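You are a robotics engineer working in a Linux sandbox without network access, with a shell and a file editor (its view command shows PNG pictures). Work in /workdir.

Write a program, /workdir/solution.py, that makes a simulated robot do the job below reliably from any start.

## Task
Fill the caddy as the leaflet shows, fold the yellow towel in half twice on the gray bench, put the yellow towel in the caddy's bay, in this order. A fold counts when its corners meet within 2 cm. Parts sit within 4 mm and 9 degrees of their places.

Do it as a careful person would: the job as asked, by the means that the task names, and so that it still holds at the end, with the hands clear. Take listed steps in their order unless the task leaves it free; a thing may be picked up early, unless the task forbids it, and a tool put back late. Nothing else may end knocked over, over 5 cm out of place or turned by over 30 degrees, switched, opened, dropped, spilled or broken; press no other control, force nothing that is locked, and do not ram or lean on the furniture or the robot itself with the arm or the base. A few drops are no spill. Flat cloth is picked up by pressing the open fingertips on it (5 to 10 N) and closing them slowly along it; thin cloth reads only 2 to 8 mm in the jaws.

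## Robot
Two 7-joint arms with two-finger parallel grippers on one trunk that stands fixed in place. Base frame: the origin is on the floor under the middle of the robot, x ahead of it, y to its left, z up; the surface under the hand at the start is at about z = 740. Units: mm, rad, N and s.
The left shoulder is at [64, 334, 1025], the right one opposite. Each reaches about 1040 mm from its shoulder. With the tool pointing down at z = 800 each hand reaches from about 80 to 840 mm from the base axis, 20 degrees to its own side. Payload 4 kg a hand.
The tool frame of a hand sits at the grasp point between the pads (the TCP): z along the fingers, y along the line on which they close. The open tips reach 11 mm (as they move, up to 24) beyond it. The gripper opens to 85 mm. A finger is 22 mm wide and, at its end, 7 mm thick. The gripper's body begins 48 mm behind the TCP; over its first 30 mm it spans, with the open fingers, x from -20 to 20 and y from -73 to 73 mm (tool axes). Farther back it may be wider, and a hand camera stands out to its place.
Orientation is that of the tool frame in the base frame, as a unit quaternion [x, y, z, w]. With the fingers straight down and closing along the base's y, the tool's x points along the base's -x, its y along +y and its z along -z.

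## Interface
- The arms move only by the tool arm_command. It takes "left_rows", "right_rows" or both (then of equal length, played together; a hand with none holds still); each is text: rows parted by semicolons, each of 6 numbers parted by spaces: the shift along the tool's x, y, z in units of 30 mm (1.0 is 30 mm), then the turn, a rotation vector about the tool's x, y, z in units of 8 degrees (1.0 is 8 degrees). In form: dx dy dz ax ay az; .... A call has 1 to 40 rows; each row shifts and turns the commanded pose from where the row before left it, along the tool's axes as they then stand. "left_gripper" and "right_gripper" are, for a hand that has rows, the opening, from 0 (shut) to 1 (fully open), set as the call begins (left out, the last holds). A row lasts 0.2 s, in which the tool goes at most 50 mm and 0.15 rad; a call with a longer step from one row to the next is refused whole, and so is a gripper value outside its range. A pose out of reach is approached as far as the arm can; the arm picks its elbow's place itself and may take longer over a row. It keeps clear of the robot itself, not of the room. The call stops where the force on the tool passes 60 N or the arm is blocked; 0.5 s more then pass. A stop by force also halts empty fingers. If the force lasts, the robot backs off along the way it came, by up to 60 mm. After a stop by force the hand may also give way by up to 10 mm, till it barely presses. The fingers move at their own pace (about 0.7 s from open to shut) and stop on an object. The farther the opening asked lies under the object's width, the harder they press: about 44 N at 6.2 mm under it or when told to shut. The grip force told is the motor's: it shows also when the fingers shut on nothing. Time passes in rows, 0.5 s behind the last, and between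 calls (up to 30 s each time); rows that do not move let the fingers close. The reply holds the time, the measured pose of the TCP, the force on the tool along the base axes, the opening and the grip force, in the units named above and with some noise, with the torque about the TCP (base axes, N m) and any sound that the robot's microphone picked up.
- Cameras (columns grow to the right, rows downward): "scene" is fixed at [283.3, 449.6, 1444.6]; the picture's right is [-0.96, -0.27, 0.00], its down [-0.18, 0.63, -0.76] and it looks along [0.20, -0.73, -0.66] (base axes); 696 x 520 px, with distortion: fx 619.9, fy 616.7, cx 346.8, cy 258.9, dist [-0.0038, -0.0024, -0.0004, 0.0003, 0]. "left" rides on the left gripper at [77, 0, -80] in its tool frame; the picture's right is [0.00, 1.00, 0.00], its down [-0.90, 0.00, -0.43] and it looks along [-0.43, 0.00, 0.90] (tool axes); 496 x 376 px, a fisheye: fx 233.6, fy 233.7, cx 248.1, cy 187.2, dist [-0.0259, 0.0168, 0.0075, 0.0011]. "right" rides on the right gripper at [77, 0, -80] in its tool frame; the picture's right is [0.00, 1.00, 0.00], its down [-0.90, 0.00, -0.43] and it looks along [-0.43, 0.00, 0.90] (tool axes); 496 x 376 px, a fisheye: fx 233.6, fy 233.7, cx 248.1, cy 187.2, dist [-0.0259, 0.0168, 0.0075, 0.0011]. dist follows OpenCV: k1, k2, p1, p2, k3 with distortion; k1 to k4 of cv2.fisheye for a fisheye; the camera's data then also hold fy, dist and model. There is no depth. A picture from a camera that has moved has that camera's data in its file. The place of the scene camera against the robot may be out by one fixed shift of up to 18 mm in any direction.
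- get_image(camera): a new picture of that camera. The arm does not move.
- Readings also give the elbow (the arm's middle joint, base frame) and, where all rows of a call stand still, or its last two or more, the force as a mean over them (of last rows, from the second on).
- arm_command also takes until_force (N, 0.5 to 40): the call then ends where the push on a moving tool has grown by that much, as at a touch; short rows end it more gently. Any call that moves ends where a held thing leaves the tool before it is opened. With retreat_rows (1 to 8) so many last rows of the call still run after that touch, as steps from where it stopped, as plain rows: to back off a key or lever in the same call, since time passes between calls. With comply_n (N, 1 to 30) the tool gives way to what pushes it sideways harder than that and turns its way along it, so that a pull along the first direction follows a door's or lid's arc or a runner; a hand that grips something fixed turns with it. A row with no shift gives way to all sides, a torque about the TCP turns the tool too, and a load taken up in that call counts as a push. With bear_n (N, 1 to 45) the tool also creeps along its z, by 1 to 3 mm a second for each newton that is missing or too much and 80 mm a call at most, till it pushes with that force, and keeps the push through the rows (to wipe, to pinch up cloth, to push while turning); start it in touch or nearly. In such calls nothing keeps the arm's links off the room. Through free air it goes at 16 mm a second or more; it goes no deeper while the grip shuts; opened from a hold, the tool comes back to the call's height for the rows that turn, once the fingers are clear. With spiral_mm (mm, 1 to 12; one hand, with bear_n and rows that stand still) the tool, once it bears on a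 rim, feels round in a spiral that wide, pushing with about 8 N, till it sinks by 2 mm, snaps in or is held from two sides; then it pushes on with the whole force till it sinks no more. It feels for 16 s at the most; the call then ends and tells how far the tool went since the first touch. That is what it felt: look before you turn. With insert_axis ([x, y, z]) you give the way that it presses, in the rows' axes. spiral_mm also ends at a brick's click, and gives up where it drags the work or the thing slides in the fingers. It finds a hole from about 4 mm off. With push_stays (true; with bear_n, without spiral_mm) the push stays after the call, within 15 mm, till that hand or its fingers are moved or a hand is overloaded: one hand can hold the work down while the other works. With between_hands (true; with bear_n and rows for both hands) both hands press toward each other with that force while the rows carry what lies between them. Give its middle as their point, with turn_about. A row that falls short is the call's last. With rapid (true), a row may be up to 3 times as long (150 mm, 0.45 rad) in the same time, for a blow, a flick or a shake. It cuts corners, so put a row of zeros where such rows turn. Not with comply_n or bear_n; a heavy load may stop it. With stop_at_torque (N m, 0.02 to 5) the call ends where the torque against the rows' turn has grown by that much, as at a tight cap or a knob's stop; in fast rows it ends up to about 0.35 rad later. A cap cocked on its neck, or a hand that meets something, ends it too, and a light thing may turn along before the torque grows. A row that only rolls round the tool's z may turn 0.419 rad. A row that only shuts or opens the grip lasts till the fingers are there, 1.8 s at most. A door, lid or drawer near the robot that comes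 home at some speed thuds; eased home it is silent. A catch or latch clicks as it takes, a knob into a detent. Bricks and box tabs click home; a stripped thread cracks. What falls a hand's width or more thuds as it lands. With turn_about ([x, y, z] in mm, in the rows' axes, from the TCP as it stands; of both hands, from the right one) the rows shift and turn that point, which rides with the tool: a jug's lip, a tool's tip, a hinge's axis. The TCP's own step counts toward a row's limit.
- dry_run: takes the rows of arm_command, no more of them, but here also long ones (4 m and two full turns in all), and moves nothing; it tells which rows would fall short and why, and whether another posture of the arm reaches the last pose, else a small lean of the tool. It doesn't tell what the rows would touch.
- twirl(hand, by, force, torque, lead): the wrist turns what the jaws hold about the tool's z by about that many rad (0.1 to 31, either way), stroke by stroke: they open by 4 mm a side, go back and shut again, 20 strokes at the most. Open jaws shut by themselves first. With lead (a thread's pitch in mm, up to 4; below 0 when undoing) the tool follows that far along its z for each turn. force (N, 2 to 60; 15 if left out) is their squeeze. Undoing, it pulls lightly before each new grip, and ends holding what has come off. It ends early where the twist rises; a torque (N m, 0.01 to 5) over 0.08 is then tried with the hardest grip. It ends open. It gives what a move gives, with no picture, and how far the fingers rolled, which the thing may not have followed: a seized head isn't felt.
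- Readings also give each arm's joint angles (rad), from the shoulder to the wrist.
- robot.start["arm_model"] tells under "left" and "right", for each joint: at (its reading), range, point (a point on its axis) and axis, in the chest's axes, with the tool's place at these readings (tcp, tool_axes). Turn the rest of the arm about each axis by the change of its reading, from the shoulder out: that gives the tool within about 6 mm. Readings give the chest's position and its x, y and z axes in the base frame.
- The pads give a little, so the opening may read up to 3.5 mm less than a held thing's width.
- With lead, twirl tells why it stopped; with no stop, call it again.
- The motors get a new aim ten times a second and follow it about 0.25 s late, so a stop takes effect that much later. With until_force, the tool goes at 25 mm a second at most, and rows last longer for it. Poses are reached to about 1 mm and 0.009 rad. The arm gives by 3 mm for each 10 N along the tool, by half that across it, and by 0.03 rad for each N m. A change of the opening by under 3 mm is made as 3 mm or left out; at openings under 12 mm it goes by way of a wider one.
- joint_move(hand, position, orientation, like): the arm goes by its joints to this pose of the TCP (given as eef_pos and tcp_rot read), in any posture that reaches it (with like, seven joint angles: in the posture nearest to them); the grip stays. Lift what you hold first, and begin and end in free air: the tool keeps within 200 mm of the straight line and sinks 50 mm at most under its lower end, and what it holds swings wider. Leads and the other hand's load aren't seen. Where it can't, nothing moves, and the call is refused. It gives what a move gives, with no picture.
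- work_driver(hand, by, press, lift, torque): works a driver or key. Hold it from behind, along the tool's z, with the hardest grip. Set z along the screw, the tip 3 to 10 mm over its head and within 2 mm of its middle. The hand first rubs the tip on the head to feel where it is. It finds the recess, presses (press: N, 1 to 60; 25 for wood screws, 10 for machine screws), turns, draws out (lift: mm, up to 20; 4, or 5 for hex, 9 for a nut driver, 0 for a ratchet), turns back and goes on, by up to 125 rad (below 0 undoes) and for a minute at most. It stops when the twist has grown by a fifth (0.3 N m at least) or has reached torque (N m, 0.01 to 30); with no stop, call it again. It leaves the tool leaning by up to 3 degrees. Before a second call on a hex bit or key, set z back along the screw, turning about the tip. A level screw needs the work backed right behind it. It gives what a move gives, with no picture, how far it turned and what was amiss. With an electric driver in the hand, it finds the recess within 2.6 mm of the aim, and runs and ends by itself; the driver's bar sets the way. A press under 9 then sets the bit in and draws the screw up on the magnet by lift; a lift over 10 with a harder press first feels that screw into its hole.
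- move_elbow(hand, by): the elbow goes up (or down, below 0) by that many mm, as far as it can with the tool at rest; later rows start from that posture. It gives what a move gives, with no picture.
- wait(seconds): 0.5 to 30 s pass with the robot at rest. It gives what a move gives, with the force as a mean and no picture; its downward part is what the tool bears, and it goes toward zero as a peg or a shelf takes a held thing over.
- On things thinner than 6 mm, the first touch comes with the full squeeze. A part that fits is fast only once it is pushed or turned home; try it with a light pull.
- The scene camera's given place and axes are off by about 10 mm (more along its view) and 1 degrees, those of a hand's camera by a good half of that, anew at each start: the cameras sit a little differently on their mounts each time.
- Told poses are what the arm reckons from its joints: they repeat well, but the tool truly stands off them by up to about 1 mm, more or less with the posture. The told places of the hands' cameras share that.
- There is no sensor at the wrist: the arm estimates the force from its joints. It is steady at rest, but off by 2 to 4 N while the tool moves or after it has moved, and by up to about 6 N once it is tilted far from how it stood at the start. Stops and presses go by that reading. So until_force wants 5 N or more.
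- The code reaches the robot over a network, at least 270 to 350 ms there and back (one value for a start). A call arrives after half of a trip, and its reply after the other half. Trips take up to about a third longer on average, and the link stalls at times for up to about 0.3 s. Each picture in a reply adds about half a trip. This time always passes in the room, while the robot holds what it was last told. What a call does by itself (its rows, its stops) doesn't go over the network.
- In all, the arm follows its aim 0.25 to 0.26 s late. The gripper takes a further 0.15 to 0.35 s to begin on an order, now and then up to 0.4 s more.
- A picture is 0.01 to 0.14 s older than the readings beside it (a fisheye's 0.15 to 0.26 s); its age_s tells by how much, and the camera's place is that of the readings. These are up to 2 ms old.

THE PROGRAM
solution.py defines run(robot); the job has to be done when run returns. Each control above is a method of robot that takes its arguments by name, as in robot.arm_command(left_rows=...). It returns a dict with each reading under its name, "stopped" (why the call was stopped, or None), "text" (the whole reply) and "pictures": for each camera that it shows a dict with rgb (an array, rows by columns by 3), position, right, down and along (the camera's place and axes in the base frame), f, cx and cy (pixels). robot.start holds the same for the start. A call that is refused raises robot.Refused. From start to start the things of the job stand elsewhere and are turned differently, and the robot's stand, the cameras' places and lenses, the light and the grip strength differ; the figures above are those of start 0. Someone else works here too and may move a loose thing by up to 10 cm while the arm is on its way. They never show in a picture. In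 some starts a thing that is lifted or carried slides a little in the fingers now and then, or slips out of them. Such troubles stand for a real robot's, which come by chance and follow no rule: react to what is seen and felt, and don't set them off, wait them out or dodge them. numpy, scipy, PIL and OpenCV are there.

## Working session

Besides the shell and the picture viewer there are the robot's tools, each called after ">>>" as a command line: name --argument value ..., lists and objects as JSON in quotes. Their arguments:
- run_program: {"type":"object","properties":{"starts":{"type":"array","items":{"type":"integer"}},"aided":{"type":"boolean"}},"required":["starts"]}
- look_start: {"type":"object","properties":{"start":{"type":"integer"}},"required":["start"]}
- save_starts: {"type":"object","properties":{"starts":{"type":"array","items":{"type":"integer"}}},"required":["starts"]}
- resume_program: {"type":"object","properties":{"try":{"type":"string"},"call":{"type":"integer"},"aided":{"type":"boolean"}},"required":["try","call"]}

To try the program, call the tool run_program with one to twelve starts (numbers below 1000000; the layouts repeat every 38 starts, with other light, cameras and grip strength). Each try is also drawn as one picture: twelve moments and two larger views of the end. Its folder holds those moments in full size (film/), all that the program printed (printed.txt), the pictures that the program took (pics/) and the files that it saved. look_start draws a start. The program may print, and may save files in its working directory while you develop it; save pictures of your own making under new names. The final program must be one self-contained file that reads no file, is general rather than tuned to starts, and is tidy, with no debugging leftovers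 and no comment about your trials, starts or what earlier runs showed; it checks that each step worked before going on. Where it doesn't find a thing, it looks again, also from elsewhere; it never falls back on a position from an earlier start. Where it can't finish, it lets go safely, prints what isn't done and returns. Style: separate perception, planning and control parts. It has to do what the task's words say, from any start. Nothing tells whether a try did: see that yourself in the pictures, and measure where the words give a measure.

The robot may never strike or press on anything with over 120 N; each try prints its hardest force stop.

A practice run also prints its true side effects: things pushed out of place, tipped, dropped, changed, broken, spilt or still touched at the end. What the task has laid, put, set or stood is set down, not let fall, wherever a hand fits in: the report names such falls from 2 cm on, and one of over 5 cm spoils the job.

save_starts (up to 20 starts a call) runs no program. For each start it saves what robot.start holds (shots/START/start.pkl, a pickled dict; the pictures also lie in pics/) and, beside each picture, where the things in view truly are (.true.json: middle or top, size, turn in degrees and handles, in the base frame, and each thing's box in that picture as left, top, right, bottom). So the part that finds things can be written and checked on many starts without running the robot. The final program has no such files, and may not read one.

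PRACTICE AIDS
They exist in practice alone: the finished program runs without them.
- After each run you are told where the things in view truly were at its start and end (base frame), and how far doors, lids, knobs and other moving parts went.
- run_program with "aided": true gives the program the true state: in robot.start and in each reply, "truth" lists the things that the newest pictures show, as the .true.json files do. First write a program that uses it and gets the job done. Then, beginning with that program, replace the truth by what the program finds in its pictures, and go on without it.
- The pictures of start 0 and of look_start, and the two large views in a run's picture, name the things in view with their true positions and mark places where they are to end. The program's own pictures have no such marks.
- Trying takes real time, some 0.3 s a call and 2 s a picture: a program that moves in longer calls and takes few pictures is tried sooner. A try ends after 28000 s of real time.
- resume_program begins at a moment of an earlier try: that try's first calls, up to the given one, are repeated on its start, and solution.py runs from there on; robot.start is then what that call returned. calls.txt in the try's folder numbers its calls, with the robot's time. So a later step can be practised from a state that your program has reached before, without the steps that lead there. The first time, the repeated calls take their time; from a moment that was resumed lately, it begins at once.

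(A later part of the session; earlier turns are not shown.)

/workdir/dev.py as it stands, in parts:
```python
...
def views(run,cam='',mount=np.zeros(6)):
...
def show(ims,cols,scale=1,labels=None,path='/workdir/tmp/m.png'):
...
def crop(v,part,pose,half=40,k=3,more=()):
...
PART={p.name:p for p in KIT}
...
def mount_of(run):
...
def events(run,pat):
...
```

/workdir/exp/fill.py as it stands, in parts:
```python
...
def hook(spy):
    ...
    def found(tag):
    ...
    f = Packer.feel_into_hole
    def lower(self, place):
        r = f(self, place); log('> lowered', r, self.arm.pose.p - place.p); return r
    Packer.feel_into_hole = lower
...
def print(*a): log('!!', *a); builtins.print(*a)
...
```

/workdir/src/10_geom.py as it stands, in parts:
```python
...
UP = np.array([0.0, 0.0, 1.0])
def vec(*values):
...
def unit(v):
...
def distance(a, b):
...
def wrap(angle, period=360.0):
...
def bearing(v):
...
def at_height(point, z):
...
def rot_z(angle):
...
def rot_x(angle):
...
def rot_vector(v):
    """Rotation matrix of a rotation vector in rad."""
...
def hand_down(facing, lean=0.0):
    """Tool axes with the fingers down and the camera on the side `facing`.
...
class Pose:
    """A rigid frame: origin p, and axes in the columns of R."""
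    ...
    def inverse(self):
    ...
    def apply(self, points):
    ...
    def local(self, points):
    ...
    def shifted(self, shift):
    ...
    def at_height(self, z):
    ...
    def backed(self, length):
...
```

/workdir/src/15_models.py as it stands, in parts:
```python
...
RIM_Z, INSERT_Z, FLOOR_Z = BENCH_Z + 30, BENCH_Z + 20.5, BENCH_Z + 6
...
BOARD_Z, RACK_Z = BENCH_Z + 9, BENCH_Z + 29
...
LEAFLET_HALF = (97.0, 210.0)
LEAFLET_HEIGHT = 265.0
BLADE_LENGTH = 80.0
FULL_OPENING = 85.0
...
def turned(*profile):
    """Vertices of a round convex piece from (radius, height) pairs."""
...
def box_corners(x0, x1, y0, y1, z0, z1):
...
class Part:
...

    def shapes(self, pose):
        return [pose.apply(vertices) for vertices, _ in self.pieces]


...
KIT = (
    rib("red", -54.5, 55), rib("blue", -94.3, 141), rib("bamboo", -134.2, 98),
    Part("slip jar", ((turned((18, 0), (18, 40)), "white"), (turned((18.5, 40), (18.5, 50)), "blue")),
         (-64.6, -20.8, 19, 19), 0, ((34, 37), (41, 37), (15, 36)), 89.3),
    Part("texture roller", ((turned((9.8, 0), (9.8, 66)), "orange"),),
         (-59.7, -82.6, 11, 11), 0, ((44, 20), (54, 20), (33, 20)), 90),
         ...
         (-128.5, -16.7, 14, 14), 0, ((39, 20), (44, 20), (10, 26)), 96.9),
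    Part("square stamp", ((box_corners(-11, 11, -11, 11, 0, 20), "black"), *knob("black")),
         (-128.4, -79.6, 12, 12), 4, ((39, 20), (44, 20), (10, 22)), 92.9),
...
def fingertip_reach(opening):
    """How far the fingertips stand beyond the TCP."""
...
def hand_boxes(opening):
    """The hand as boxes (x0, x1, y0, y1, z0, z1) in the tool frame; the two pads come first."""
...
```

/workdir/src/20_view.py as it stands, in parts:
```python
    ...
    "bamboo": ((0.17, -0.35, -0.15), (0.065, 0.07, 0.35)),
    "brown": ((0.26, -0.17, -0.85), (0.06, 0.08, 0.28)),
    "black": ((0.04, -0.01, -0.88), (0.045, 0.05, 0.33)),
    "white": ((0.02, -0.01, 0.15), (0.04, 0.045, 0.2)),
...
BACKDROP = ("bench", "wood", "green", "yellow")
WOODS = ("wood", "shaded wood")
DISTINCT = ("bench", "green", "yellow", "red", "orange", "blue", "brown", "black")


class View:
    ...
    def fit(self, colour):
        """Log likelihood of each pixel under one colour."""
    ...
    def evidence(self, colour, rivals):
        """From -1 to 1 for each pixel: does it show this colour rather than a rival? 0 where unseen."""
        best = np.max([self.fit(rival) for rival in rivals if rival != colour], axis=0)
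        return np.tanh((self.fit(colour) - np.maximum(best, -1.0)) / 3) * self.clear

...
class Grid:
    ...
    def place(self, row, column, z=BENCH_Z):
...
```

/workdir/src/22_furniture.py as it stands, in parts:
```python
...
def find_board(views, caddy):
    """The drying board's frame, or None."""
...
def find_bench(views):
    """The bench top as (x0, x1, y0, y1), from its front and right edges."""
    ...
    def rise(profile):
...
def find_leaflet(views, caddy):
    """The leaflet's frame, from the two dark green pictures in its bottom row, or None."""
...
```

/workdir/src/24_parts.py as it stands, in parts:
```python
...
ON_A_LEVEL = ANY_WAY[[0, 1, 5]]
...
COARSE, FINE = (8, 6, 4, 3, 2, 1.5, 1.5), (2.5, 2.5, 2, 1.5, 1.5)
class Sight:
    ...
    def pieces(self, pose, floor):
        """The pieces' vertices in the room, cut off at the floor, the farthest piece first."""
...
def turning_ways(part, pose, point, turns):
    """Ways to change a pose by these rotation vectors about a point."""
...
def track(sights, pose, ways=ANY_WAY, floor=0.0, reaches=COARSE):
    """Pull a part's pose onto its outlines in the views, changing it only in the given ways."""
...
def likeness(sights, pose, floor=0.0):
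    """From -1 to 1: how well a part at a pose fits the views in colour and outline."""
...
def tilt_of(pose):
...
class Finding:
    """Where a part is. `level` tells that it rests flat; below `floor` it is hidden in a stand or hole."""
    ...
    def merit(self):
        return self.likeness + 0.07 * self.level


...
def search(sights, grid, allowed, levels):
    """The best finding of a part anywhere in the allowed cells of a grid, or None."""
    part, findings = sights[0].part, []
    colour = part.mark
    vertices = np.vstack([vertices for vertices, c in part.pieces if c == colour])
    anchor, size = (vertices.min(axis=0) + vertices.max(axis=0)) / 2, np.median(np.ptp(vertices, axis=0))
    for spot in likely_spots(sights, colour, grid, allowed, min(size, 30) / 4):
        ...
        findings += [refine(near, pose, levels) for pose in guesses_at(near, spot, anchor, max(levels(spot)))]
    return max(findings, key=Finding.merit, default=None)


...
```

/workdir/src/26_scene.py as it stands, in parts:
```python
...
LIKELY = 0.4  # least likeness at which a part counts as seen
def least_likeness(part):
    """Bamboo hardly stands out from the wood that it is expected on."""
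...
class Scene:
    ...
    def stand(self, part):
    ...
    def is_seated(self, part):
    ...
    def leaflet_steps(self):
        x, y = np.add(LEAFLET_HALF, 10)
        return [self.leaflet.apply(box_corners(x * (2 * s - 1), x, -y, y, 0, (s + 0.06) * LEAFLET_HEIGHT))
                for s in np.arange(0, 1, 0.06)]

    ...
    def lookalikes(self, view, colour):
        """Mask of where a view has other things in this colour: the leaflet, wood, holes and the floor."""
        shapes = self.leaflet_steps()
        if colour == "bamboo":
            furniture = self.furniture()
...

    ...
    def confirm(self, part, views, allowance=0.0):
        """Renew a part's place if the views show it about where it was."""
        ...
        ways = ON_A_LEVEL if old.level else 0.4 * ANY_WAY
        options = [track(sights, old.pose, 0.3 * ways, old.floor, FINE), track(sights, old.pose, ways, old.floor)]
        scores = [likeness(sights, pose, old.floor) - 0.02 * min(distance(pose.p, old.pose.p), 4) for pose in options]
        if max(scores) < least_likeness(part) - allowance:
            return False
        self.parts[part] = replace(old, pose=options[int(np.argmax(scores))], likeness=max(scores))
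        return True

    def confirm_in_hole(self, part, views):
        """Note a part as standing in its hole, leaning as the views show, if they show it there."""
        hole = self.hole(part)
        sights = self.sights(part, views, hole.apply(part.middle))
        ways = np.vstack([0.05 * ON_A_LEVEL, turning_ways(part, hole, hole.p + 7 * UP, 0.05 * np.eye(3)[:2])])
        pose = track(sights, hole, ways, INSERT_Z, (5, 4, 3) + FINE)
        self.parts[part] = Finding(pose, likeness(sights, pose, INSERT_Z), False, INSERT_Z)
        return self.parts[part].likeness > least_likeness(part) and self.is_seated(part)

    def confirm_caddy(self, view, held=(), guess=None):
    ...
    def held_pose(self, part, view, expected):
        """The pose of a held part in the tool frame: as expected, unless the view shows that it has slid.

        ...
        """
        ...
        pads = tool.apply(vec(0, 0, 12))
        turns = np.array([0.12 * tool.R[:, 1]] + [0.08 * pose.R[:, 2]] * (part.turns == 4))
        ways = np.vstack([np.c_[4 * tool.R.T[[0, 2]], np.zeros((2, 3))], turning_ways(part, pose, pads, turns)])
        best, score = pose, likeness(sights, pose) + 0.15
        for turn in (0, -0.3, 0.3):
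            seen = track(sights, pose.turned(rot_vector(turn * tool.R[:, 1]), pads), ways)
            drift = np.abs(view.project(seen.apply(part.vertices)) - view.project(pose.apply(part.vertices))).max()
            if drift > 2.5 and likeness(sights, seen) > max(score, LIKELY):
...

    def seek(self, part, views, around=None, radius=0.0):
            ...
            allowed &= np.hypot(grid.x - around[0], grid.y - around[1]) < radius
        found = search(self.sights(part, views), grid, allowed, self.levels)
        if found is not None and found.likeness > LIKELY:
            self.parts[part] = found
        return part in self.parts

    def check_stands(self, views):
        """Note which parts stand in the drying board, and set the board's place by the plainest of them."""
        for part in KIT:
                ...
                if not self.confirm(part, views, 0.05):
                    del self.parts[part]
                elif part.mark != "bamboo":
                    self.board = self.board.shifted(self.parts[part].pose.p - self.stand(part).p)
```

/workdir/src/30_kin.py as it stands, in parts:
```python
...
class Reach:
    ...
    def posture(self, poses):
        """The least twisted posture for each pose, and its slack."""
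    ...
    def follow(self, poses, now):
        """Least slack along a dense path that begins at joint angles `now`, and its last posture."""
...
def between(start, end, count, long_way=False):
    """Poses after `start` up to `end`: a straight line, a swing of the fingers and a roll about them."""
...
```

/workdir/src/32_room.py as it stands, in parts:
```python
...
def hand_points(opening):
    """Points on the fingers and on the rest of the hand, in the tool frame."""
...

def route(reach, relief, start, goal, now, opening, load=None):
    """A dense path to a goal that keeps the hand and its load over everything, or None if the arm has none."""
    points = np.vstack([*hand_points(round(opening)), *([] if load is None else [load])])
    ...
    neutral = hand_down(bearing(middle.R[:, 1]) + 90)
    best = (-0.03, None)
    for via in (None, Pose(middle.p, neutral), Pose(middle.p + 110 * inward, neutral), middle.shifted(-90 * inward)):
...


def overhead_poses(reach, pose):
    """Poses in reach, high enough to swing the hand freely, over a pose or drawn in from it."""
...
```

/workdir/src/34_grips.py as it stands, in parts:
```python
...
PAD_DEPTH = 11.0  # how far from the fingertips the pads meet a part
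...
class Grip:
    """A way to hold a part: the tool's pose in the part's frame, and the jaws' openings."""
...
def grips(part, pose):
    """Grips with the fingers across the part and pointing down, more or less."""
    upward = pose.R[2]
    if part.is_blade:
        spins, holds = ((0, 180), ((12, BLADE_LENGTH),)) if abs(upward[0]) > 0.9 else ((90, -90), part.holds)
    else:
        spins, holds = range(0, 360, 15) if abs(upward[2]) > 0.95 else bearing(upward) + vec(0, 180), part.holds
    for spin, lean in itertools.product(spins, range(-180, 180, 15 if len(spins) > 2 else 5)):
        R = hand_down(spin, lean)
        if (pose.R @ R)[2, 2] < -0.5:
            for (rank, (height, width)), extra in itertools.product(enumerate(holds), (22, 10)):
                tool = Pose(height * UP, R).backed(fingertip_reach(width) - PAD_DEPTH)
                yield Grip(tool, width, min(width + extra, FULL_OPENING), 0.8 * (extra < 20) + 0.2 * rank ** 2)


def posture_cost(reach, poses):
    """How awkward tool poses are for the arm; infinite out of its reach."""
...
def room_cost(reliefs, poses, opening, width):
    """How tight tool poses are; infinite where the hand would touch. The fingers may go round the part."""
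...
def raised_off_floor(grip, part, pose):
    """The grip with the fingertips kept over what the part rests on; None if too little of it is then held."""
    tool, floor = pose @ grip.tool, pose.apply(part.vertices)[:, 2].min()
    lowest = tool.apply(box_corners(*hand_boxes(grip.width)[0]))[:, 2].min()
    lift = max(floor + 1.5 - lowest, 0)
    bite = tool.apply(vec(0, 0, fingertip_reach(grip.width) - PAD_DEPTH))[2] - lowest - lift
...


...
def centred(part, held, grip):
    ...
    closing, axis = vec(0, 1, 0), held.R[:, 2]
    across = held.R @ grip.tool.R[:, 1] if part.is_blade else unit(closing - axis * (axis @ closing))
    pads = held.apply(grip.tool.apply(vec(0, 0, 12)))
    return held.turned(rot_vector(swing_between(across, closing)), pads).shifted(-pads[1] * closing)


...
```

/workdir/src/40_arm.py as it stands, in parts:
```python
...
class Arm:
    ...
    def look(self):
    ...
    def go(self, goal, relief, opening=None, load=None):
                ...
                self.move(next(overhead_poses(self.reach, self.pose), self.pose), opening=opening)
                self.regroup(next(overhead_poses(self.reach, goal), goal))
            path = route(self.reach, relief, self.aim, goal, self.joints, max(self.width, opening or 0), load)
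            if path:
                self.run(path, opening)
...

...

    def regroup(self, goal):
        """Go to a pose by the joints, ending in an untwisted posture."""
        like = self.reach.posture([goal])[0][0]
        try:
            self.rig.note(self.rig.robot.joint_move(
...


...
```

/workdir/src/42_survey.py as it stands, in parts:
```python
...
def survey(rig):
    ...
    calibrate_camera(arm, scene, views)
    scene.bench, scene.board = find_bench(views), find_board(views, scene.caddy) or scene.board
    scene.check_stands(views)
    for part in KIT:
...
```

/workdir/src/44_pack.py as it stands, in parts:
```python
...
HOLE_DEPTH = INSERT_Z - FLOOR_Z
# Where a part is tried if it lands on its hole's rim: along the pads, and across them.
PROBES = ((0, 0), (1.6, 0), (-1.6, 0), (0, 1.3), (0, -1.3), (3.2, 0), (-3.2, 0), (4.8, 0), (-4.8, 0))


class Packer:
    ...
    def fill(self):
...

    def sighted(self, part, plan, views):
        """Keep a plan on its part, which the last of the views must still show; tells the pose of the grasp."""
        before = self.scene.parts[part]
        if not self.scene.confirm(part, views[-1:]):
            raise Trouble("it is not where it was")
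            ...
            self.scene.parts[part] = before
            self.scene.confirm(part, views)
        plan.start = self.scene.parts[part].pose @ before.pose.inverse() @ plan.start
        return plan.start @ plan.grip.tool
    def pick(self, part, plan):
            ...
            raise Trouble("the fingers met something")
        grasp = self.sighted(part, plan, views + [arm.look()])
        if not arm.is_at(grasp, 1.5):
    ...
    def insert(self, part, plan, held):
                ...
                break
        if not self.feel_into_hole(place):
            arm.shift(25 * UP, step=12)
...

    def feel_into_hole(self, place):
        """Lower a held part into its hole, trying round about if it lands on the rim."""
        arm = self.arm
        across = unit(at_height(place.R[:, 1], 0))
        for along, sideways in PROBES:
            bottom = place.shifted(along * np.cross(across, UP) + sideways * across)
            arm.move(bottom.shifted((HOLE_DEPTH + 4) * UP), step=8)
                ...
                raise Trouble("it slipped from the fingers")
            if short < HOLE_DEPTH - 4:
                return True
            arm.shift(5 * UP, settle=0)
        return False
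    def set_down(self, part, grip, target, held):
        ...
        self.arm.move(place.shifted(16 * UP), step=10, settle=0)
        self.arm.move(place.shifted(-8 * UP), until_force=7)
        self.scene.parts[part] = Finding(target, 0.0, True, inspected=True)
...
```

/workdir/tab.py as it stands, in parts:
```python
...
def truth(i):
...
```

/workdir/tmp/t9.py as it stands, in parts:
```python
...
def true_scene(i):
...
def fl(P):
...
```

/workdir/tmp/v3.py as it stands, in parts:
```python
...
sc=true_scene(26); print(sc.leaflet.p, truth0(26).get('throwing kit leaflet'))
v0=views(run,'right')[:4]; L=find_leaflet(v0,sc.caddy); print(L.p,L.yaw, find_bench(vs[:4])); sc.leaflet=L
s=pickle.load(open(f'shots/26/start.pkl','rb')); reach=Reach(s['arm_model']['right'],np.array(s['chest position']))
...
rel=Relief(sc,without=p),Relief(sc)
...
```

View /workdir/tmp/m.png

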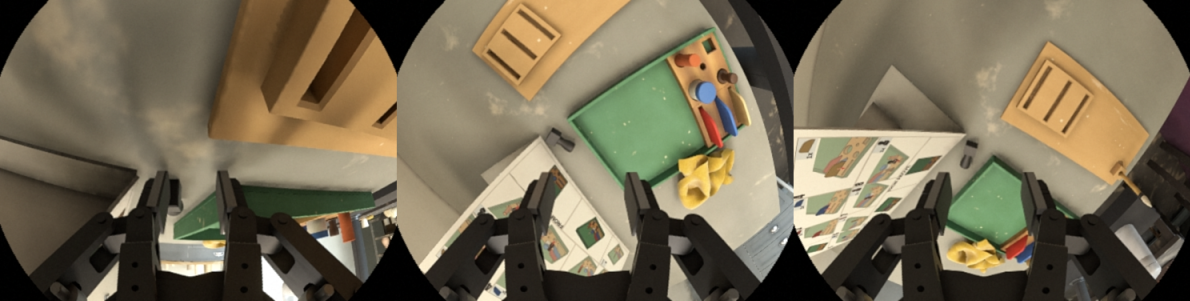

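```bash
cd /workdir; python3 - <<'EOF'
import re
def sub(path, old, new):
    s=open(path).read(); assert s.count(old)==1,(path,old[:50],s.count(old)); open(path,'w').write(s.replace(old,new))
open('tmp/ed.py','w').write('''def sub(path, old, new):
    path='/workdir/'+path
    s=open(path).read(); assert s.count(old)==1,(path,old[:60],s.count(old)); open(path,'w').write(s.replace(old,new))
''')
sub('src/20_view.py','"brown": ((0.26, -0.17, -0.85), (0.06, 0.08, 0.28)),','"brown": ((0.26, -0.17, -0.8), (0.065, 0.09, 0.33)),')
sub('src/20_view.py','"black": ((0.04, -0.01, -0.88), (0.045, 0.05, 0.33)),','"black": ((0.07, -0.04, -0.95), (0.055, 0.075, 0.36)),')
sub('src/20_view.py','''        best = np.max([self.fit(rival) for rival in rivals if rival != colour], axis=0)
''','''        best = np.max([self.fit(rival) - 1.5 * ({colour, rival} <= set(DARKS)) for rival in rivals if rival != colour],
                      axis=0)
''')
sub('src/20_view.py','''WOODS = ("wood", "shaded wood")
''','''WOODS = ("wood", "shaded wood")
DARKS = ("black", "brown", "shaded wood")  # these tint one another
''')
sub('src/34_grips.py','''    upward = pose.R[2]
    if part.is_blade:
        spins, holds = ((0, 180), ((12, BLADE_LENGTH),)) if abs(upward[0]) > 0.9 else ((90, -90), part.holds)
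    else:
        spins, holds = range(0, 360, 15) if abs(upward[2]) > 0.95 else bearing(upward) + vec(0, 180), part.holds
    for spin, lean in itertools.product(spins, range(-180, 180, 15 if len(spins) > 2 else 5)):
        R = hand_down(spin, lean)
        if (pose.R @ R)[2, 2] < -0.5:
            for (rank, (height, width)), extra in itertools.product(enumerate(holds), (22, 10)):
                tool = Pose(height * UP, R).backed(fingertip_reach(width) - PAD_DEPTH)
                yield Grip(tool, width, min(width + extra, FULL_OPENING), 0.8 * (extra < 20) + 0.2 * rank ** 2)
''','''    def grip(point, R, width, extra, cost):
        tool = Pose(point, R).backed(fingertip_reach(width) - PAD_DEPTH)
        return Grip(tool, width, min(width + extra, FULL_OPENING), cost + 0.8 * (extra < 20))

    upward = pose.R[2]
    upright = abs(upward[2]) > 0.95
    if part.is_blade:
        spins, holds = ((0, 180), ((12, BLADE_LENGTH),)) if abs(upward[0]) > 0.9 else ((90, -90), part.holds)
    else:
        spins, holds = range(0, 360, 15) if upright else bearing(upward) + vec(0, 180, 18, -18, 162, 198), part.holds
    for spin, lean in itertools.product(spins, range(-180, 180, 15 if upright and not part.is_blade else 5)):
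        R = hand_down(spin, lean)
        if (pose.R @ R)[2, 2] < -0.5:
            for (rank, (height, width)), extra in itertools.product(enumerate(holds), (22, 10)):
                if not part.has_flats(height) or abs(wrap(spin, 90)) < 5:
                    yield grip(height * UP, R, width, extra, 0.2 * rank ** 2 + 3 * abs((pose.R @ R)[2, 1]))
    if not (upright or part.is_blade) and part.height < FULL_OPENING - 15:
        for side, lean, extra in itertools.product((90, -90), range(-45, 46, 15), (22, 10)):
            yield grip(part.middle, pose.R.T @ hand_down(bearing(pose.R[:, 2]) + side, lean), part.height, extra, 2.0)
''')
sub('src/34_grips.py','''    lowest = tool.apply(box_corners(*hand_boxes(grip.width)[0]))[:, 2].min()
''','''    lowest = min(tool.apply(box_corners(*pad))[:, 2].min() for pad in hand_boxes(grip.width)[:2])
''')
sub('src/34_grips.py','''    across = held.R @ grip.tool.R[:, 1] if part.is_blade else unit(closing - axis * (axis @ closing))
''','''    on_faces = part.is_blade or abs(axis @ closing) > 0.9
    across = held.R @ grip.tool.R[:, 1] if on_faces else unit(closing - axis * (axis @ closing))
''')
sub('src/15_models.py','''    def shapes(self, pose):
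''','''    def has_flats(self, height):
        return self.turns == 4 and height < self.pieces[0][0][:, 2].max()

    def shapes(self, pose):
''')
sub('src/26_scene.py','''        options = [track(sights, old.pose, 0.3 * ways, old.floor, FINE), track(sights, old.pose, ways, old.floor)]
        scores = [likeness(sights, pose, old.floor) - 0.02 * min(distance(pose.p, old.pose.p), 4) for pose in options]
        if max(scores) < least_likeness(part) - allowance:
            return False
''','''        options = [track(sights, old.pose, 0.3 * ways, old.floor, FINE), track(sights, old.pose, ways, old.floor)]
        scores = [likeness(sights, pose, old.floor) - 0.02 * min(distance(pose.p, old.pose.p), 4) for pose in options]
        if max(scores) < least_likeness(part) - allowance:
            return False
        if part.is_blade and part.mark == "bamboo" and old.floor == RACK_Z:
            return likeness(sights, old.pose, old.floor) > max(scores) - 0.2  # the rack tells its place best
''')
sub('src/26_scene.py','''    def confirm_in_hole(self, part, views):
        """Note a part as standing in its hole, leaning as the views show, if they show it there."""
        hole = self.hole(part)
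        sights = self.sights(part, views, hole.apply(part.middle))
        ways = np.vstack([0.05 * ON_A_LEVEL, turning_ways(part, hole, hole.p + 7 * UP, 0.05 * np.eye(3)[:2])])
        pose = track(sights, hole, ways, INSERT_Z, (5, 4, 3) + FINE)
        self.parts[part] = Finding(pose, likeness(sights, pose, INSERT_Z), False, INSERT_Z)
        return self.parts[part].likeness > least_likeness(part) and self.is_seated(part)
''','''    def finding_in_hole(self, part, views):
        """How a part that is in its hole stands or leans there; a blade may ride on an end of its slot."""
        hole, findings = self.hole(part), []
        sights = self.sights(part, views, hole.apply(part.middle))
        ways = np.vstack([0.05 * ON_A_LEVEL, turning_ways(part, hole, hole.p + 7 * UP, 0.05 * np.eye(3)[:2])])
        starts = [hole] + [hole @ Pose([0, -3 * side, 7.5], rot_x(-11 * side)) for side in (1, -1) if part.is_blade]
        for start in starts:
            pose = track(sights, start, ways, INSERT_Z, (5, 4, 3) + FINE)
            findings.append(Finding(pose, likeness(sights, pose, INSERT_Z), False, INSERT_Z, True))
        return max(findings, key=lambda finding: finding.likeness - 0.003 * tilt_of(finding.pose))

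    def confirm_in_hole(self, part, views):
        self.parts[part] = self.finding_in_hole(part, views)
        return self.parts[part].likeness > least_likeness(part) - 0.05 and self.is_seated(part)
''')
sub('src/26_scene.py','''        found = search(self.sights(part, views), grid, allowed, self.levels)
        if found is not None and found.likeness > LIKELY:
            self.parts[part] = found
''','''        findings = search(self.sights(part, views), grid, allowed, self.levels)
        if around is not None and distance(around[:2], self.hole(part).p[:2]) < radius:
            findings.append(self.finding_in_hole(part, views))
        findings = [found for found in findings if found.likeness > LIKELY]
        if findings:
            self.parts[part] = max(findings, key=Finding.merit)
''')
sub('src/24_parts.py','''    return max(findings, key=Finding.merit, default=None)
''','''    return findings
''')
sub('src/24_parts.py','"""The best finding of a part anywhere in the allowed cells of a grid, or None."""','"""Findings that may be a part, anywhere in the allowed cells of a grid."""')
sub('src/24_parts.py','return self.likeness + 0.07 * self.level','return self.likeness + 0.07 * (self.level or self.floor > 0)')
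sub('src/26_scene.py','''        for turn in (0, -0.3, 0.3):
            seen = track(sights, pose.turned(rot_vector(turn * tool.R[:, 1]), pads), ways)
''','''        for turn in (np.zeros(3), *(2.5 * turns), *(-2.5 * turns)):
            seen = track(sights, pose.turned(rot_vector(turn), pads), ways)
''')
sub('src/26_scene.py','[0.08 * pose.R[:, 2]]','[0.12 * pose.R[:, 2]]')
# routes
sub('src/32_room.py','''def route(reach, relief, start, goal, now, opening, load=None):
    """A dense path to a goal that keeps the hand and its load over everything, or None if the arm has none."""''','''def route(reach, relief, start, goal, now, opening, load=None, least_slack=-0.03):
    """A dense path to a goal that keeps the hand and its load over everything, or None if the arm has none."""''')
sub('src/32_room.py','best = (-0.03, None)','best = (least_slack, None)')
sub('src/40_arm.py','''                self.regroup(next(overhead_poses(self.reach, goal), goal))
            path = route(self.reach, relief, self.aim, goal, self.joints, max(self.width, opening or 0), load)
''','''                self.regroup(next(overhead_poses(self.reach, goal), goal), goal)
            path = route(self.reach, relief, self.aim, goal, self.joints, max(self.width, opening or 0), load,
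                         -1.0 if by_joints else -0.03)
''')
sub('src/40_arm.py','''    def regroup(self, goal):
        """Go to a pose by the joints, ending in an untwisted posture."""
        like = self.reach.posture([goal])[0][0]
''','''    def regroup(self, goal, onward=None):
        """Go to a pose by the joints, ending in a posture that is untwisted there or at an onward pose."""
        onward = onward or goal
        like = self.reach.follow(between(onward, goal, 12), self.reach.posture([onward])[0][0])[1]
''')
sub('src/44_pack.py','''    def sighted(self, part, plan, views):''','''    def sighted(self, part, plan, views, allowance=0.0):''')
sub('src/44_pack.py','''        if not self.scene.confirm(part, views[-1:]):''','''        if not self.scene.confirm(part, views[-1:], allowance):''')
sub('src/44_pack.py','''            self.scene.confirm(part, views)
''','''            self.scene.confirm(part, views, allowance)
''')
sub('src/44_pack.py','grasp = self.sighted(part, plan, views + [arm.look()])','grasp = self.sighted(part, plan, views + [arm.look()], 0.17)')
sub('src/44_pack.py','if not self.feel_into_hole(place):','if not self.feel_into_hole(part, place):')
sub('src/44_pack.py','''    def feel_into_hole(self, place):
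        """Lower a held part into its hole, trying round about if it lands on the rim."""
        arm = self.arm
        across = unit(at_height(place.R[:, 1], 0))
        for along, sideways in PROBES:
''','''    def feel_into_hole(self, part, place):
        """Lower a held part into its hole, trying round about if it lands on the rim.

        A blade that stops part way down has turned in the fingers on an end of its slot.
        """
        arm = self.arm
        across = unit(at_height(place.R[:, 1], 0))
        for along, sideways in BLADE_PROBES if part.is_blade else PROBES:
''')
sub('src/44_pack.py','''            if short < HOLE_DEPTH - 4:
                return True
''','''            if short < HOLE_DEPTH - 4:
                return short < 2.5 or not part.is_blade
''')
sub('src/44_pack.py','''(4.8, 0), (-4.8, 0))
''','''(4.8, 0), (-4.8, 0))
BLADE_PROBES = ((0, 0), (0, 1.3), (0, -1.3), (1.8, 0), (-1.8, 0))
''')
sub('src/44_pack.py','place.shifted(-8 * UP), until_force=7)','place.shifted(-8 * UP), until_force=15 if part.is_blade else 7)')
sub('exp/fill.py','''def lower(self, place):
        r = f(self, place);''','''def lower(self, part, place):
        r = f(self, part, place);''')
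EOF
cat > tmp/v4.py <<'EOF'
import sys; sys.path.insert(0,'/workdir')
from dev import *
from t9 import true_scene, fl
for st in (11,0,9,26):
    run=f'017_start{st}'; V=views(run,'right',mount_of(run)); vs={v.n:v for v in V}; sc=true_scene(st)
    for n,l in events(run,'> (confirm_in_hole|caddy|held)'):
        if 'caddy' in l:
            m=re.search(r'\[(.*?)\] (\S+)',l); sc.caddy=Pose([*eval(m.group(1)),740],rot_z(float(m.group(2)))); continue
        i=V.index(vs[n])
        if 'hole' in l:
            p=[p for p in KIT if p.name in l][0]; r=sc.confirm_in_hole(p,V[i-1:i+1]); f=sc.parts[p]
            print(st,p.name[:6],r,f'{f.likeness:.2f} T{tilt_of(f.pose):.0f}',end=' | ')
            if not r: sc.parts[p]=Finding(sc.hole(p),1,True)
    print()
    P=PART['square stamp']
    for n,l in events(run,'> held'):
        v=vs[n]; t=v.truth.get(P.name)
        if t and distance(t['centre'],v.tool.p)<45:
            exp=v.tool.inverse()@Pose(np.array(t['centre'])-P.middle,rot_z(bearing(v.tool.R[:,1]))); r=v.tool@sc.held_pose(P,v,exp)
            print('  held',n,f"tilt {tilt_of(r):.0f}/{t['tilt']} yaw {wrap(r.yaw-t['yaw'],90):.0f} L{likeness(sc.sights(P,[v],v.tool.p),r):.2f}")
EOF
python3 tmp/v4.py; python3 tmp/v3.py | tail -1 | cut -c1-400; python3 tmp/t5.py 0 2 4 8 9 13 18 21 26 29 30 31 | sed 's/ | /\n/g' | grep 'rou\|squ\|NONE' | paste - - | cut -c1-150
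```

```text
11 red ri True 0.66 T1 | 11 blue r True 0.79 T1 | 11 bamboo True 0.48 T3 | 11 slip j True 0.67 T1 | 11 textur True 0.72 T1 | 11 round  True 0.48 T1 | 11 square True 0.42 T0 | 
  held 158 tilt 0/0 yaw -0 L0.59
0 red ri True 0.67 T1 | 0 blue r True 0.74 T1 | 0 bamboo True 0.55 T1 | 0 slip j True 0.72 T2 | 0 textur True 0.65 T3 | 0 round  True 0.50 T1 | 0 square True 0.45 T1 | 
  held 184 tilt 0/2 yaw -17 L0.34
  held 214 tilt 6/5 yaw -2 L0.48
  held 239 tilt 0/1 yaw -1 L0.59
9 red ri True 0.72 T1 | 9 blue r True 0.78 T0 | 9 bamboo True 0.48 T1 | 9 slip j True 0.53 T3 | 9 round  True 0.46 T2 | 9 square True 0.44 T1 | 9 slip b True 0.51 T0 | 
  held 154 tilt 0/1 yaw -1 L0.60
  held 156 tilt 14/15 yaw 1 L0.63
  held 186 tilt 20/23 yaw 2 L0.75
  held 203 tilt 0/0 yaw -0 L0.63
26 red ri True 0.74 T1 | 26 blue r True 0.79 T0 | 26 bamboo True 0.51 T0 | 26 slip j True 0.75 T0 | 26 textur True 0.77 T0 | 26 round  True 0.50 T1 | 
[] None
rou[0.4 0.4] 0.62	squ[0.6 0.4] 0.53 y-1.0
rou[ 0.4 -0.5] 0.65	squ[ 0.6 -0.7] 0.69 y1.0
rou[-0.2  0.7] 0.52	squ[0.1 0.9] 0.65 y-0.9
rou[ 0.4 -1.4] 0.66	squ[-0.1 -0.7] 0.68 y-0.5
rou[ 0.3 -0.2] 0.75	squ[0.9 0.3] 0.59 y0.4
rou[ 1.2 -0.1] 0.63	squ[ 0.8 -0. ] 0.71 y-0.5
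rou[-0.7 -1.7] 0.70 T97/96	squ[-1.3 -1.2] 0.56 y-0.8
rou[0.9 0.2] 0.63	squ[ 1.3 -0.1] 0.67 y0.4
rou[-0.2 -0.1] 0.73	squ[-0.5  0.2] 0.55 T93/93
rou[ 0.  -1.5] 0.74	squ[ 0.1 -1.2] 0.80 y-0.7
rou[1.  0.6] 0.70	squ[0.2 0.7] 0.56 T93/93
rou[ 0.8 -0.6] 0.69	squ[ 0.8 -0.3] 0.50 y3.4
```

```bash
cd /workdir; cat > tmp/v5.py <<'EOF'
import sys; sys.path.insert(0,'/workdir')
from dev import *
from t9 import true_scene, fl
st=11; run=f'017_start{st}'; V=views(run,'right',mount_of(run)); vs={v.n:v for v in V}; sc=true_scene(st); sc.caddy=Pose([600.91,-211.59,740],rot_z(-2.85))
for p in KIT[:2]: sc.parts[p]=Finding(sc.hole(p),1,True)
n=events(run,'in_hole bamboo')[0][0]; i=V.index(vs[n]); part=KIT[2]; views_=V[i-1:i+1]
hole=sc.hole(part); sights=sc.sights(part,views_,hole.apply(part.middle)); ims=[]
ways = np.vstack([0.05 * ON_A_LEVEL, turning_ways(part, hole, hole.p + 7 * UP, 0.05 * np.eye(3)[:2])])
for start in [hole] + [hole @ Pose([0, -3 * side, 7.5], rot_x(-11 * side)) for side in (1, -1)]:
    pose = track(sights, start, ways, INSERT_Z, (5, 4, 3) + FINE); print(likeness(sights,pose,INSERT_Z),tilt_of(pose),pose.apply(part.middle)-views_[0].truth[part.name]['centre'])
    ims+=[crop(v,part,pose,60,2) for v in views_]
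show(ims,6)
EOF
python3 tmp/v5.py
cat >> tmp/v3.py <<'EOF'
gs=[g for g in (raised_off_floor(g,p,pose) for g in grips(p,pose)) if g and g.width>50]
for g in gs[::2]:
    P=pose@g.tool; f,b=hand_points(g.opening); print(fl(P),g.opening,rel[0].rise([P],f)[0],rel[1].rise([P],b)[0],posture_cost(reach,[P])[0])
print(sc.leaflet.local(pose.apply(p.middle)))
EOF
python3 tmp/v3.py | tail -15
```

```text
0.4775358401062965 3.2614543404831933 [ 0.  -3.9 -7.8]
0.39950722290590385 10.9150886131852 [ 0.2 -0.5 -0.8]
0.4423397344513868 10.990859968689296 [-0.1 -4.9 -0.8]
 190/-45 74.0 [1.5] [16.1] [inf]
 190/-30 74.0 [-6.4] [-5.3] [3.]
 190/-15 74.0 [-7.] [-11.6] [inf]
 190/-0 74.0 [-7.2] [-13.4] [inf]
 190/15 74.0 [-7.] [8.9] [inf]
 190/30 74.0 [13.1] [46.2] [inf]
 190/45 74.0 [23.] [96.6] [inf]
  10/-45 74.0 [23.] [147.9] [inf]
  10/-30 74.0 [13.1] [101.6] [inf]
  10/-15 74.0 [-7.] [53.2] [0.7]
  10/0 74.0 [-7.2] [5.3] [0.]
  10/15 74.0 [-7.] [-11.6] [0.2]
  10/30 74.0 [-6.4] [-5.3] [2.8]
  10/45 74.0 [1.5] [-3.4] [1.2]
[-119.8 -196.8   10.7]
```

View /workdir/tmp/m.png

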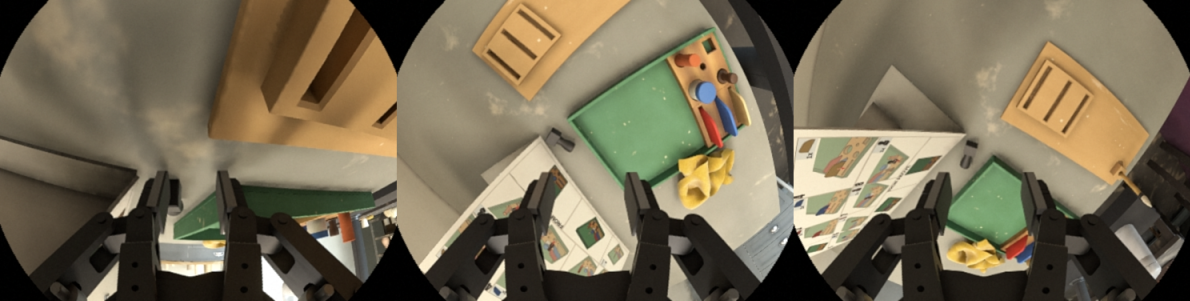

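```bash
cd /workdir; python3 tmp/v3.py | head -9 | cut -c1-300; python3 tmp/v5.py
```

```text
[ 865. -220.  740.] None
[ 836.8 -200.3  740. ] -16.988099426975808 (np.float64(294.0), np.float64(1074.0), np.float64(-910.0), np.float64(470.0))
True
[ 669.2 -379.1  752. ] [[ 0.  -1.  -0.2]
 [-0.1 -0.2  1. ]
 [-1.   0.  -0.1]] True
[] None
 190/-45 74.0 [1.5] [16.1] [inf]
 190/-30 74.0 [-6.4] [-5.3] [3.]
0.4775358401062965 3.2614543404831933 [ 0.  -3.9 -7.8]
0.39950722290590385 10.9150886131852 [ 0.2 -0.5 -0.8]
0.4423397344513868 10.990859968689296 [-0.1 -4.9 -0.8]
```

View /workdir/tmp/m.png

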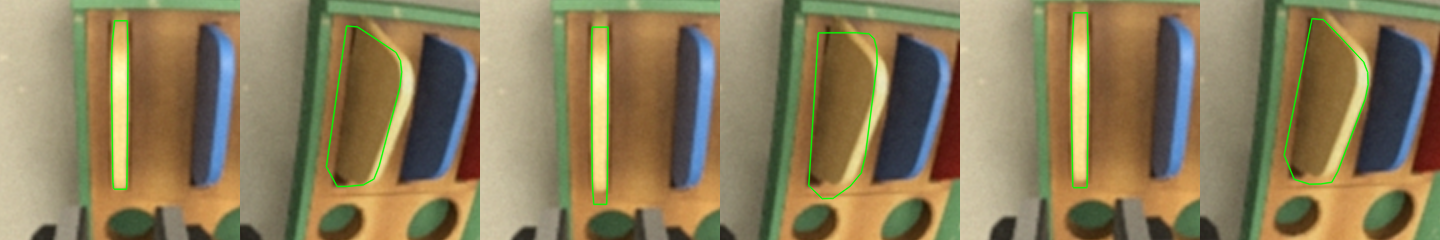

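```bash
cd /workdir; sed -i 's/Pose(\[0, -3 \* side, 7.5\]/Pose([0, -7 * side, 7.5]/' src/26_scene.py; sed -i 's/-3 \* side/-7 * side/' tmp/v5.py; python3 tmp/v5.py; cat >> tmp/v3.py <<'EOF'
for g in gs[::2][9:13]:
    P=pose@g.tool; f,b=hand_points(g.width); print(fl(P),g.width,rel[0].rise([P],f).T, room_cost(rel,[P],g.opening,g.width), P.p, P.apply(f)[:,2].min())
EOF
python3 tmp/v3.py | tail -4
```

```text
0.4775358401062965 3.2614543404831933 [ 0.  -3.9 -7.8]
0.38843820700435994 11.272601087587425 [ 0.1 -4.5 -0.8]
0.48542157621287785 11.296886127333496 [ 0.2 -0.9 -0.8]
  10/-15 52.0 [[14.6 30.3 30.3 30.5]] [inf] [ 667.2 -353.1  764.2] 741.5
  10/0 52.0 [[30.3 30.3 30.3 46.2]] [inf] [ 664.7 -353.5  762. ] 741.5
  10/15 52.0 [[24.6 26.  26.  40.5]] [inf] [ 662.3 -354.   764.2] 741.5
  10/30 52.0 [[19.3 22.  24.8 35.2]] [inf] [ 660.  -354.4  764.8] 741.5
```

```bash
cd /workdir; python3 - <<'EOF'
import sys; sys.path.insert(0,'tmp')
from ed import sub
sub('src/26_scene.py','''        x, y = np.add(LEAFLET_HALF, 10)
        return [self.leaflet.apply(box_corners(x * (2 * s - 1), x, -y, y, 0, (s + 0.06) * LEAFLET_HEIGHT))
                for s in np.arange(0, 1, 0.06)]''','''        x, y = np.add(LEAFLET_HALF, 3)
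        return [self.leaflet.apply(box_corners(x * (2 * s - 1), x, -y, y, 0, (s + 0.02) * LEAFLET_HEIGHT))
                for s in np.arange(0, 1, 0.025)]''')
sub('src/26_scene.py','''        shapes = self.leaflet_steps()
''','''        x, y = np.add(LEAFLET_HALF, 5)
        shapes = [self.leaflet.apply(np.vstack([box_corners(-x, x, -y, y, 0, 0)[::2],
                                                box_corners(x, x, -y, y, 0, LEAFLET_HEIGHT + 5)[:4]]))]
''')
sub('src/42_survey.py','''    scene.bench, scene.board = find_bench(views), find_board(views, scene.caddy) or scene.board
''','''    scene.bench = find_bench(views)
    scene.board = find_board(views, scene.caddy) or scene.board
    scene.leaflet = find_leaflet(views, scene.caddy) or scene.leaflet
''')
EOF
sed -i "s/v0=views(run,'right')\[:4\]/v0=vs[:4]/" tmp/v3.py; python3 tmp/v3.py | head -7 | cut -c1-300;  python3 tmp/t5.py 0 2 9 26 29 30 | cut -c1-250
```

```text
[ 865. -220.  740.] None
[ 833.7 -210.2  740. ] -16.964314791162295 (np.float64(294.0), np.float64(1074.0), np.float64(-910.0), np.float64(470.0))
True
[ 669.2 -379.1  752. ] [[ 0.  -1.  -0.2]
 [-0.1 -0.2  1. ]
 [-1.   0.  -0.1]] True
[] None
0 4.9s red[1.  0.3] 0.65 y-0.2 | blu[ 0.4 -0. ] 0.71 y-0.5 | bam[0.4 0.7] 0.00 y-0.3 | jar[0.4 0.3] 0.63 | tex[ -2.1   1.8 -15.2] 0.72 T90/59 | rou[0.4 0.4] 0.62 | squ[0.6 0.4] 0.53 y-1.0 | bru[ 0.3 -0.3] 0.40
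2 4.0s red[ 0.5 -0.2] 0.68 y0.0 | blu[ 1.2 -0.2] 0.79 y0.4 | bam[ 1.2 -0.3] 0.00 y-0.1 | jar[0.5 0.6] 0.62 | tex[ 0.7 -0.4] 0.66 T90/90 | rou[ 0.4 -0.5] 0.65 | squ[ 0.6 -0.7] 0.69 y1.0 | bru[ 0.7 -0.3] 0.45
9 4.5s red[0.9 0.8] 0.70 y-0.6 | blu[ 0.5 -0. ] 0.72 y-0.3 | bam[ 0.5 -0.2] 0.00 y-0.1 | jar[1.  1.8] 0.64 T89/89 | tex[ 0.4 -0.5] 0.67 T90/90 | rou[ 0.3 -0.2] 0.75 | squ[0.9 0.3] 0.59 y0.4 | bru[ 0.5 -0. ] 0.44
26 4.1s red[ 0.3 -0.5] 0.63 y0.4 | blu[ 0.2 -0.3] 0.76 y-0.2 | bam[ 0.2 -0.9] 0.00 y-0.2 | jar[ 0.4 -0.1] 0.73 | tex[-0.2  0. ] 0.69 | rou[-0.2 -0.1] 0.73 | squ[-0.5  0.2] 0.55 T93/93 | bru[-0.5 -1.2] 0.43
29 3.6s red[ 0.4 -1.3] 0.67 y0.4 | blu[ 0.2 -2.2] 0.73 y0.4 | bam[ 0.2 -2.5] 0.00 y0.4 | jar[ 0.5 -0.4] 0.75 | tex[ 0.  -1.4] 0.69 | rou[ 0.  -1.5] 0.74 | squ[ 0.1 -1.2] 0.80 y-0.7 | bru[-0.1 -0.7] 0.46
30 4.4s red[ 1.2 -0.1] 0.65 y0.6 | blu[ 0.6 -0.4] 0.75 y0.0 | bam[ 0.6 -0.5] 0.00 y0.2 | jar[0.7 1.3] 0.72 | tex[ 0.4 -0.2] 0.63 | rou[1.  0.6] 0.70 | squ[0.2 0.7] 0.56 T93/93 | bru[0.8 0.8] 0.42
```

```bash
cd /workdir; python3 - <<'EOF'
import sys; sys.path.insert(0,'tmp')
from ed import sub
sub('src/26_scene.py','''        if part.is_blade and part.mark == "bamboo" and old.floor == RACK_Z:
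            return likeness(sights, old.pose, old.floor) > max(scores) - 0.2  # the rack tells its place best
        self.parts[part] = replace(old, pose=options[int(np.argmax(scores))], likeness=max(scores))
        return True
''','''        pose = options[int(np.argmax(scores))]
        if part.is_blade and old.floor == RACK_Z:
            pose = self.place_in_rack(part, pose)
        self.parts[part] = replace(old, pose=pose, likeness=max(scores))
        return True

    def place_in_rack(self, part, seen):
        """The coloured ribs tell where the rack is, and the rack tells where the bamboo rib is."""
        if part.mark == "bamboo":
            return self.stand(part) if distance(seen.p, self.stand(part).p) < 6 else seen
        self.board = self.board.shifted(seen.p - self.stand(part).p)
        return seen
''')
sub('src/26_scene.py','''                    del self.parts[part]
                elif part.mark != "bamboo":
                    self.board = self.board.shifted(self.parts[part].pose.p - self.stand(part).p)
''','''                    del self.parts[part]
''')
sub('src/26_scene.py','"""Note which parts stand in the drying board, and set the board\'s place by the plainest of them."""','"""Note which parts stand in the drying board."""')
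EOF
python3 tmp/v3.py | tail -12 | cut -c1-200
```

```text
  10/-45 74.0 [6.1] [141.3] [inf]
  10/-30 74.0 [-0.] [95.9] [inf]
  10/-15 74.0 [-5.5] [44.6] [0.7]
  10/-0 74.0 [-7.2] [-1.4] [0.]
  10/15 74.0 [-7.] [-11.6] [0.2]
  10/30 74.0 [-5.5] [-5.3] [2.8]
  10/45 74.0 [1.5] [-3.4] [1.2]
[-119.8 -186.4   10.7]
  10/-15 52.0 [[ 3.8 10.4 17.  23.7]] [inf] [ 667.2 -353.1  764.2] 741.5
  10/-0 52.0 [[10.4 17.  17.  30.3]] [inf] [ 664.7 -353.5  762. ] 741.5
  10/15 52.0 [[ 4.7 11.4 18.  24.6]] [inf] [ 662.3 -354.   764.2] 741.5
  10/30 52.0 [[ 6.   6.  12.7 19.3]] [inf] [ 660.  -354.4  764.8] 741.5000000000001
```

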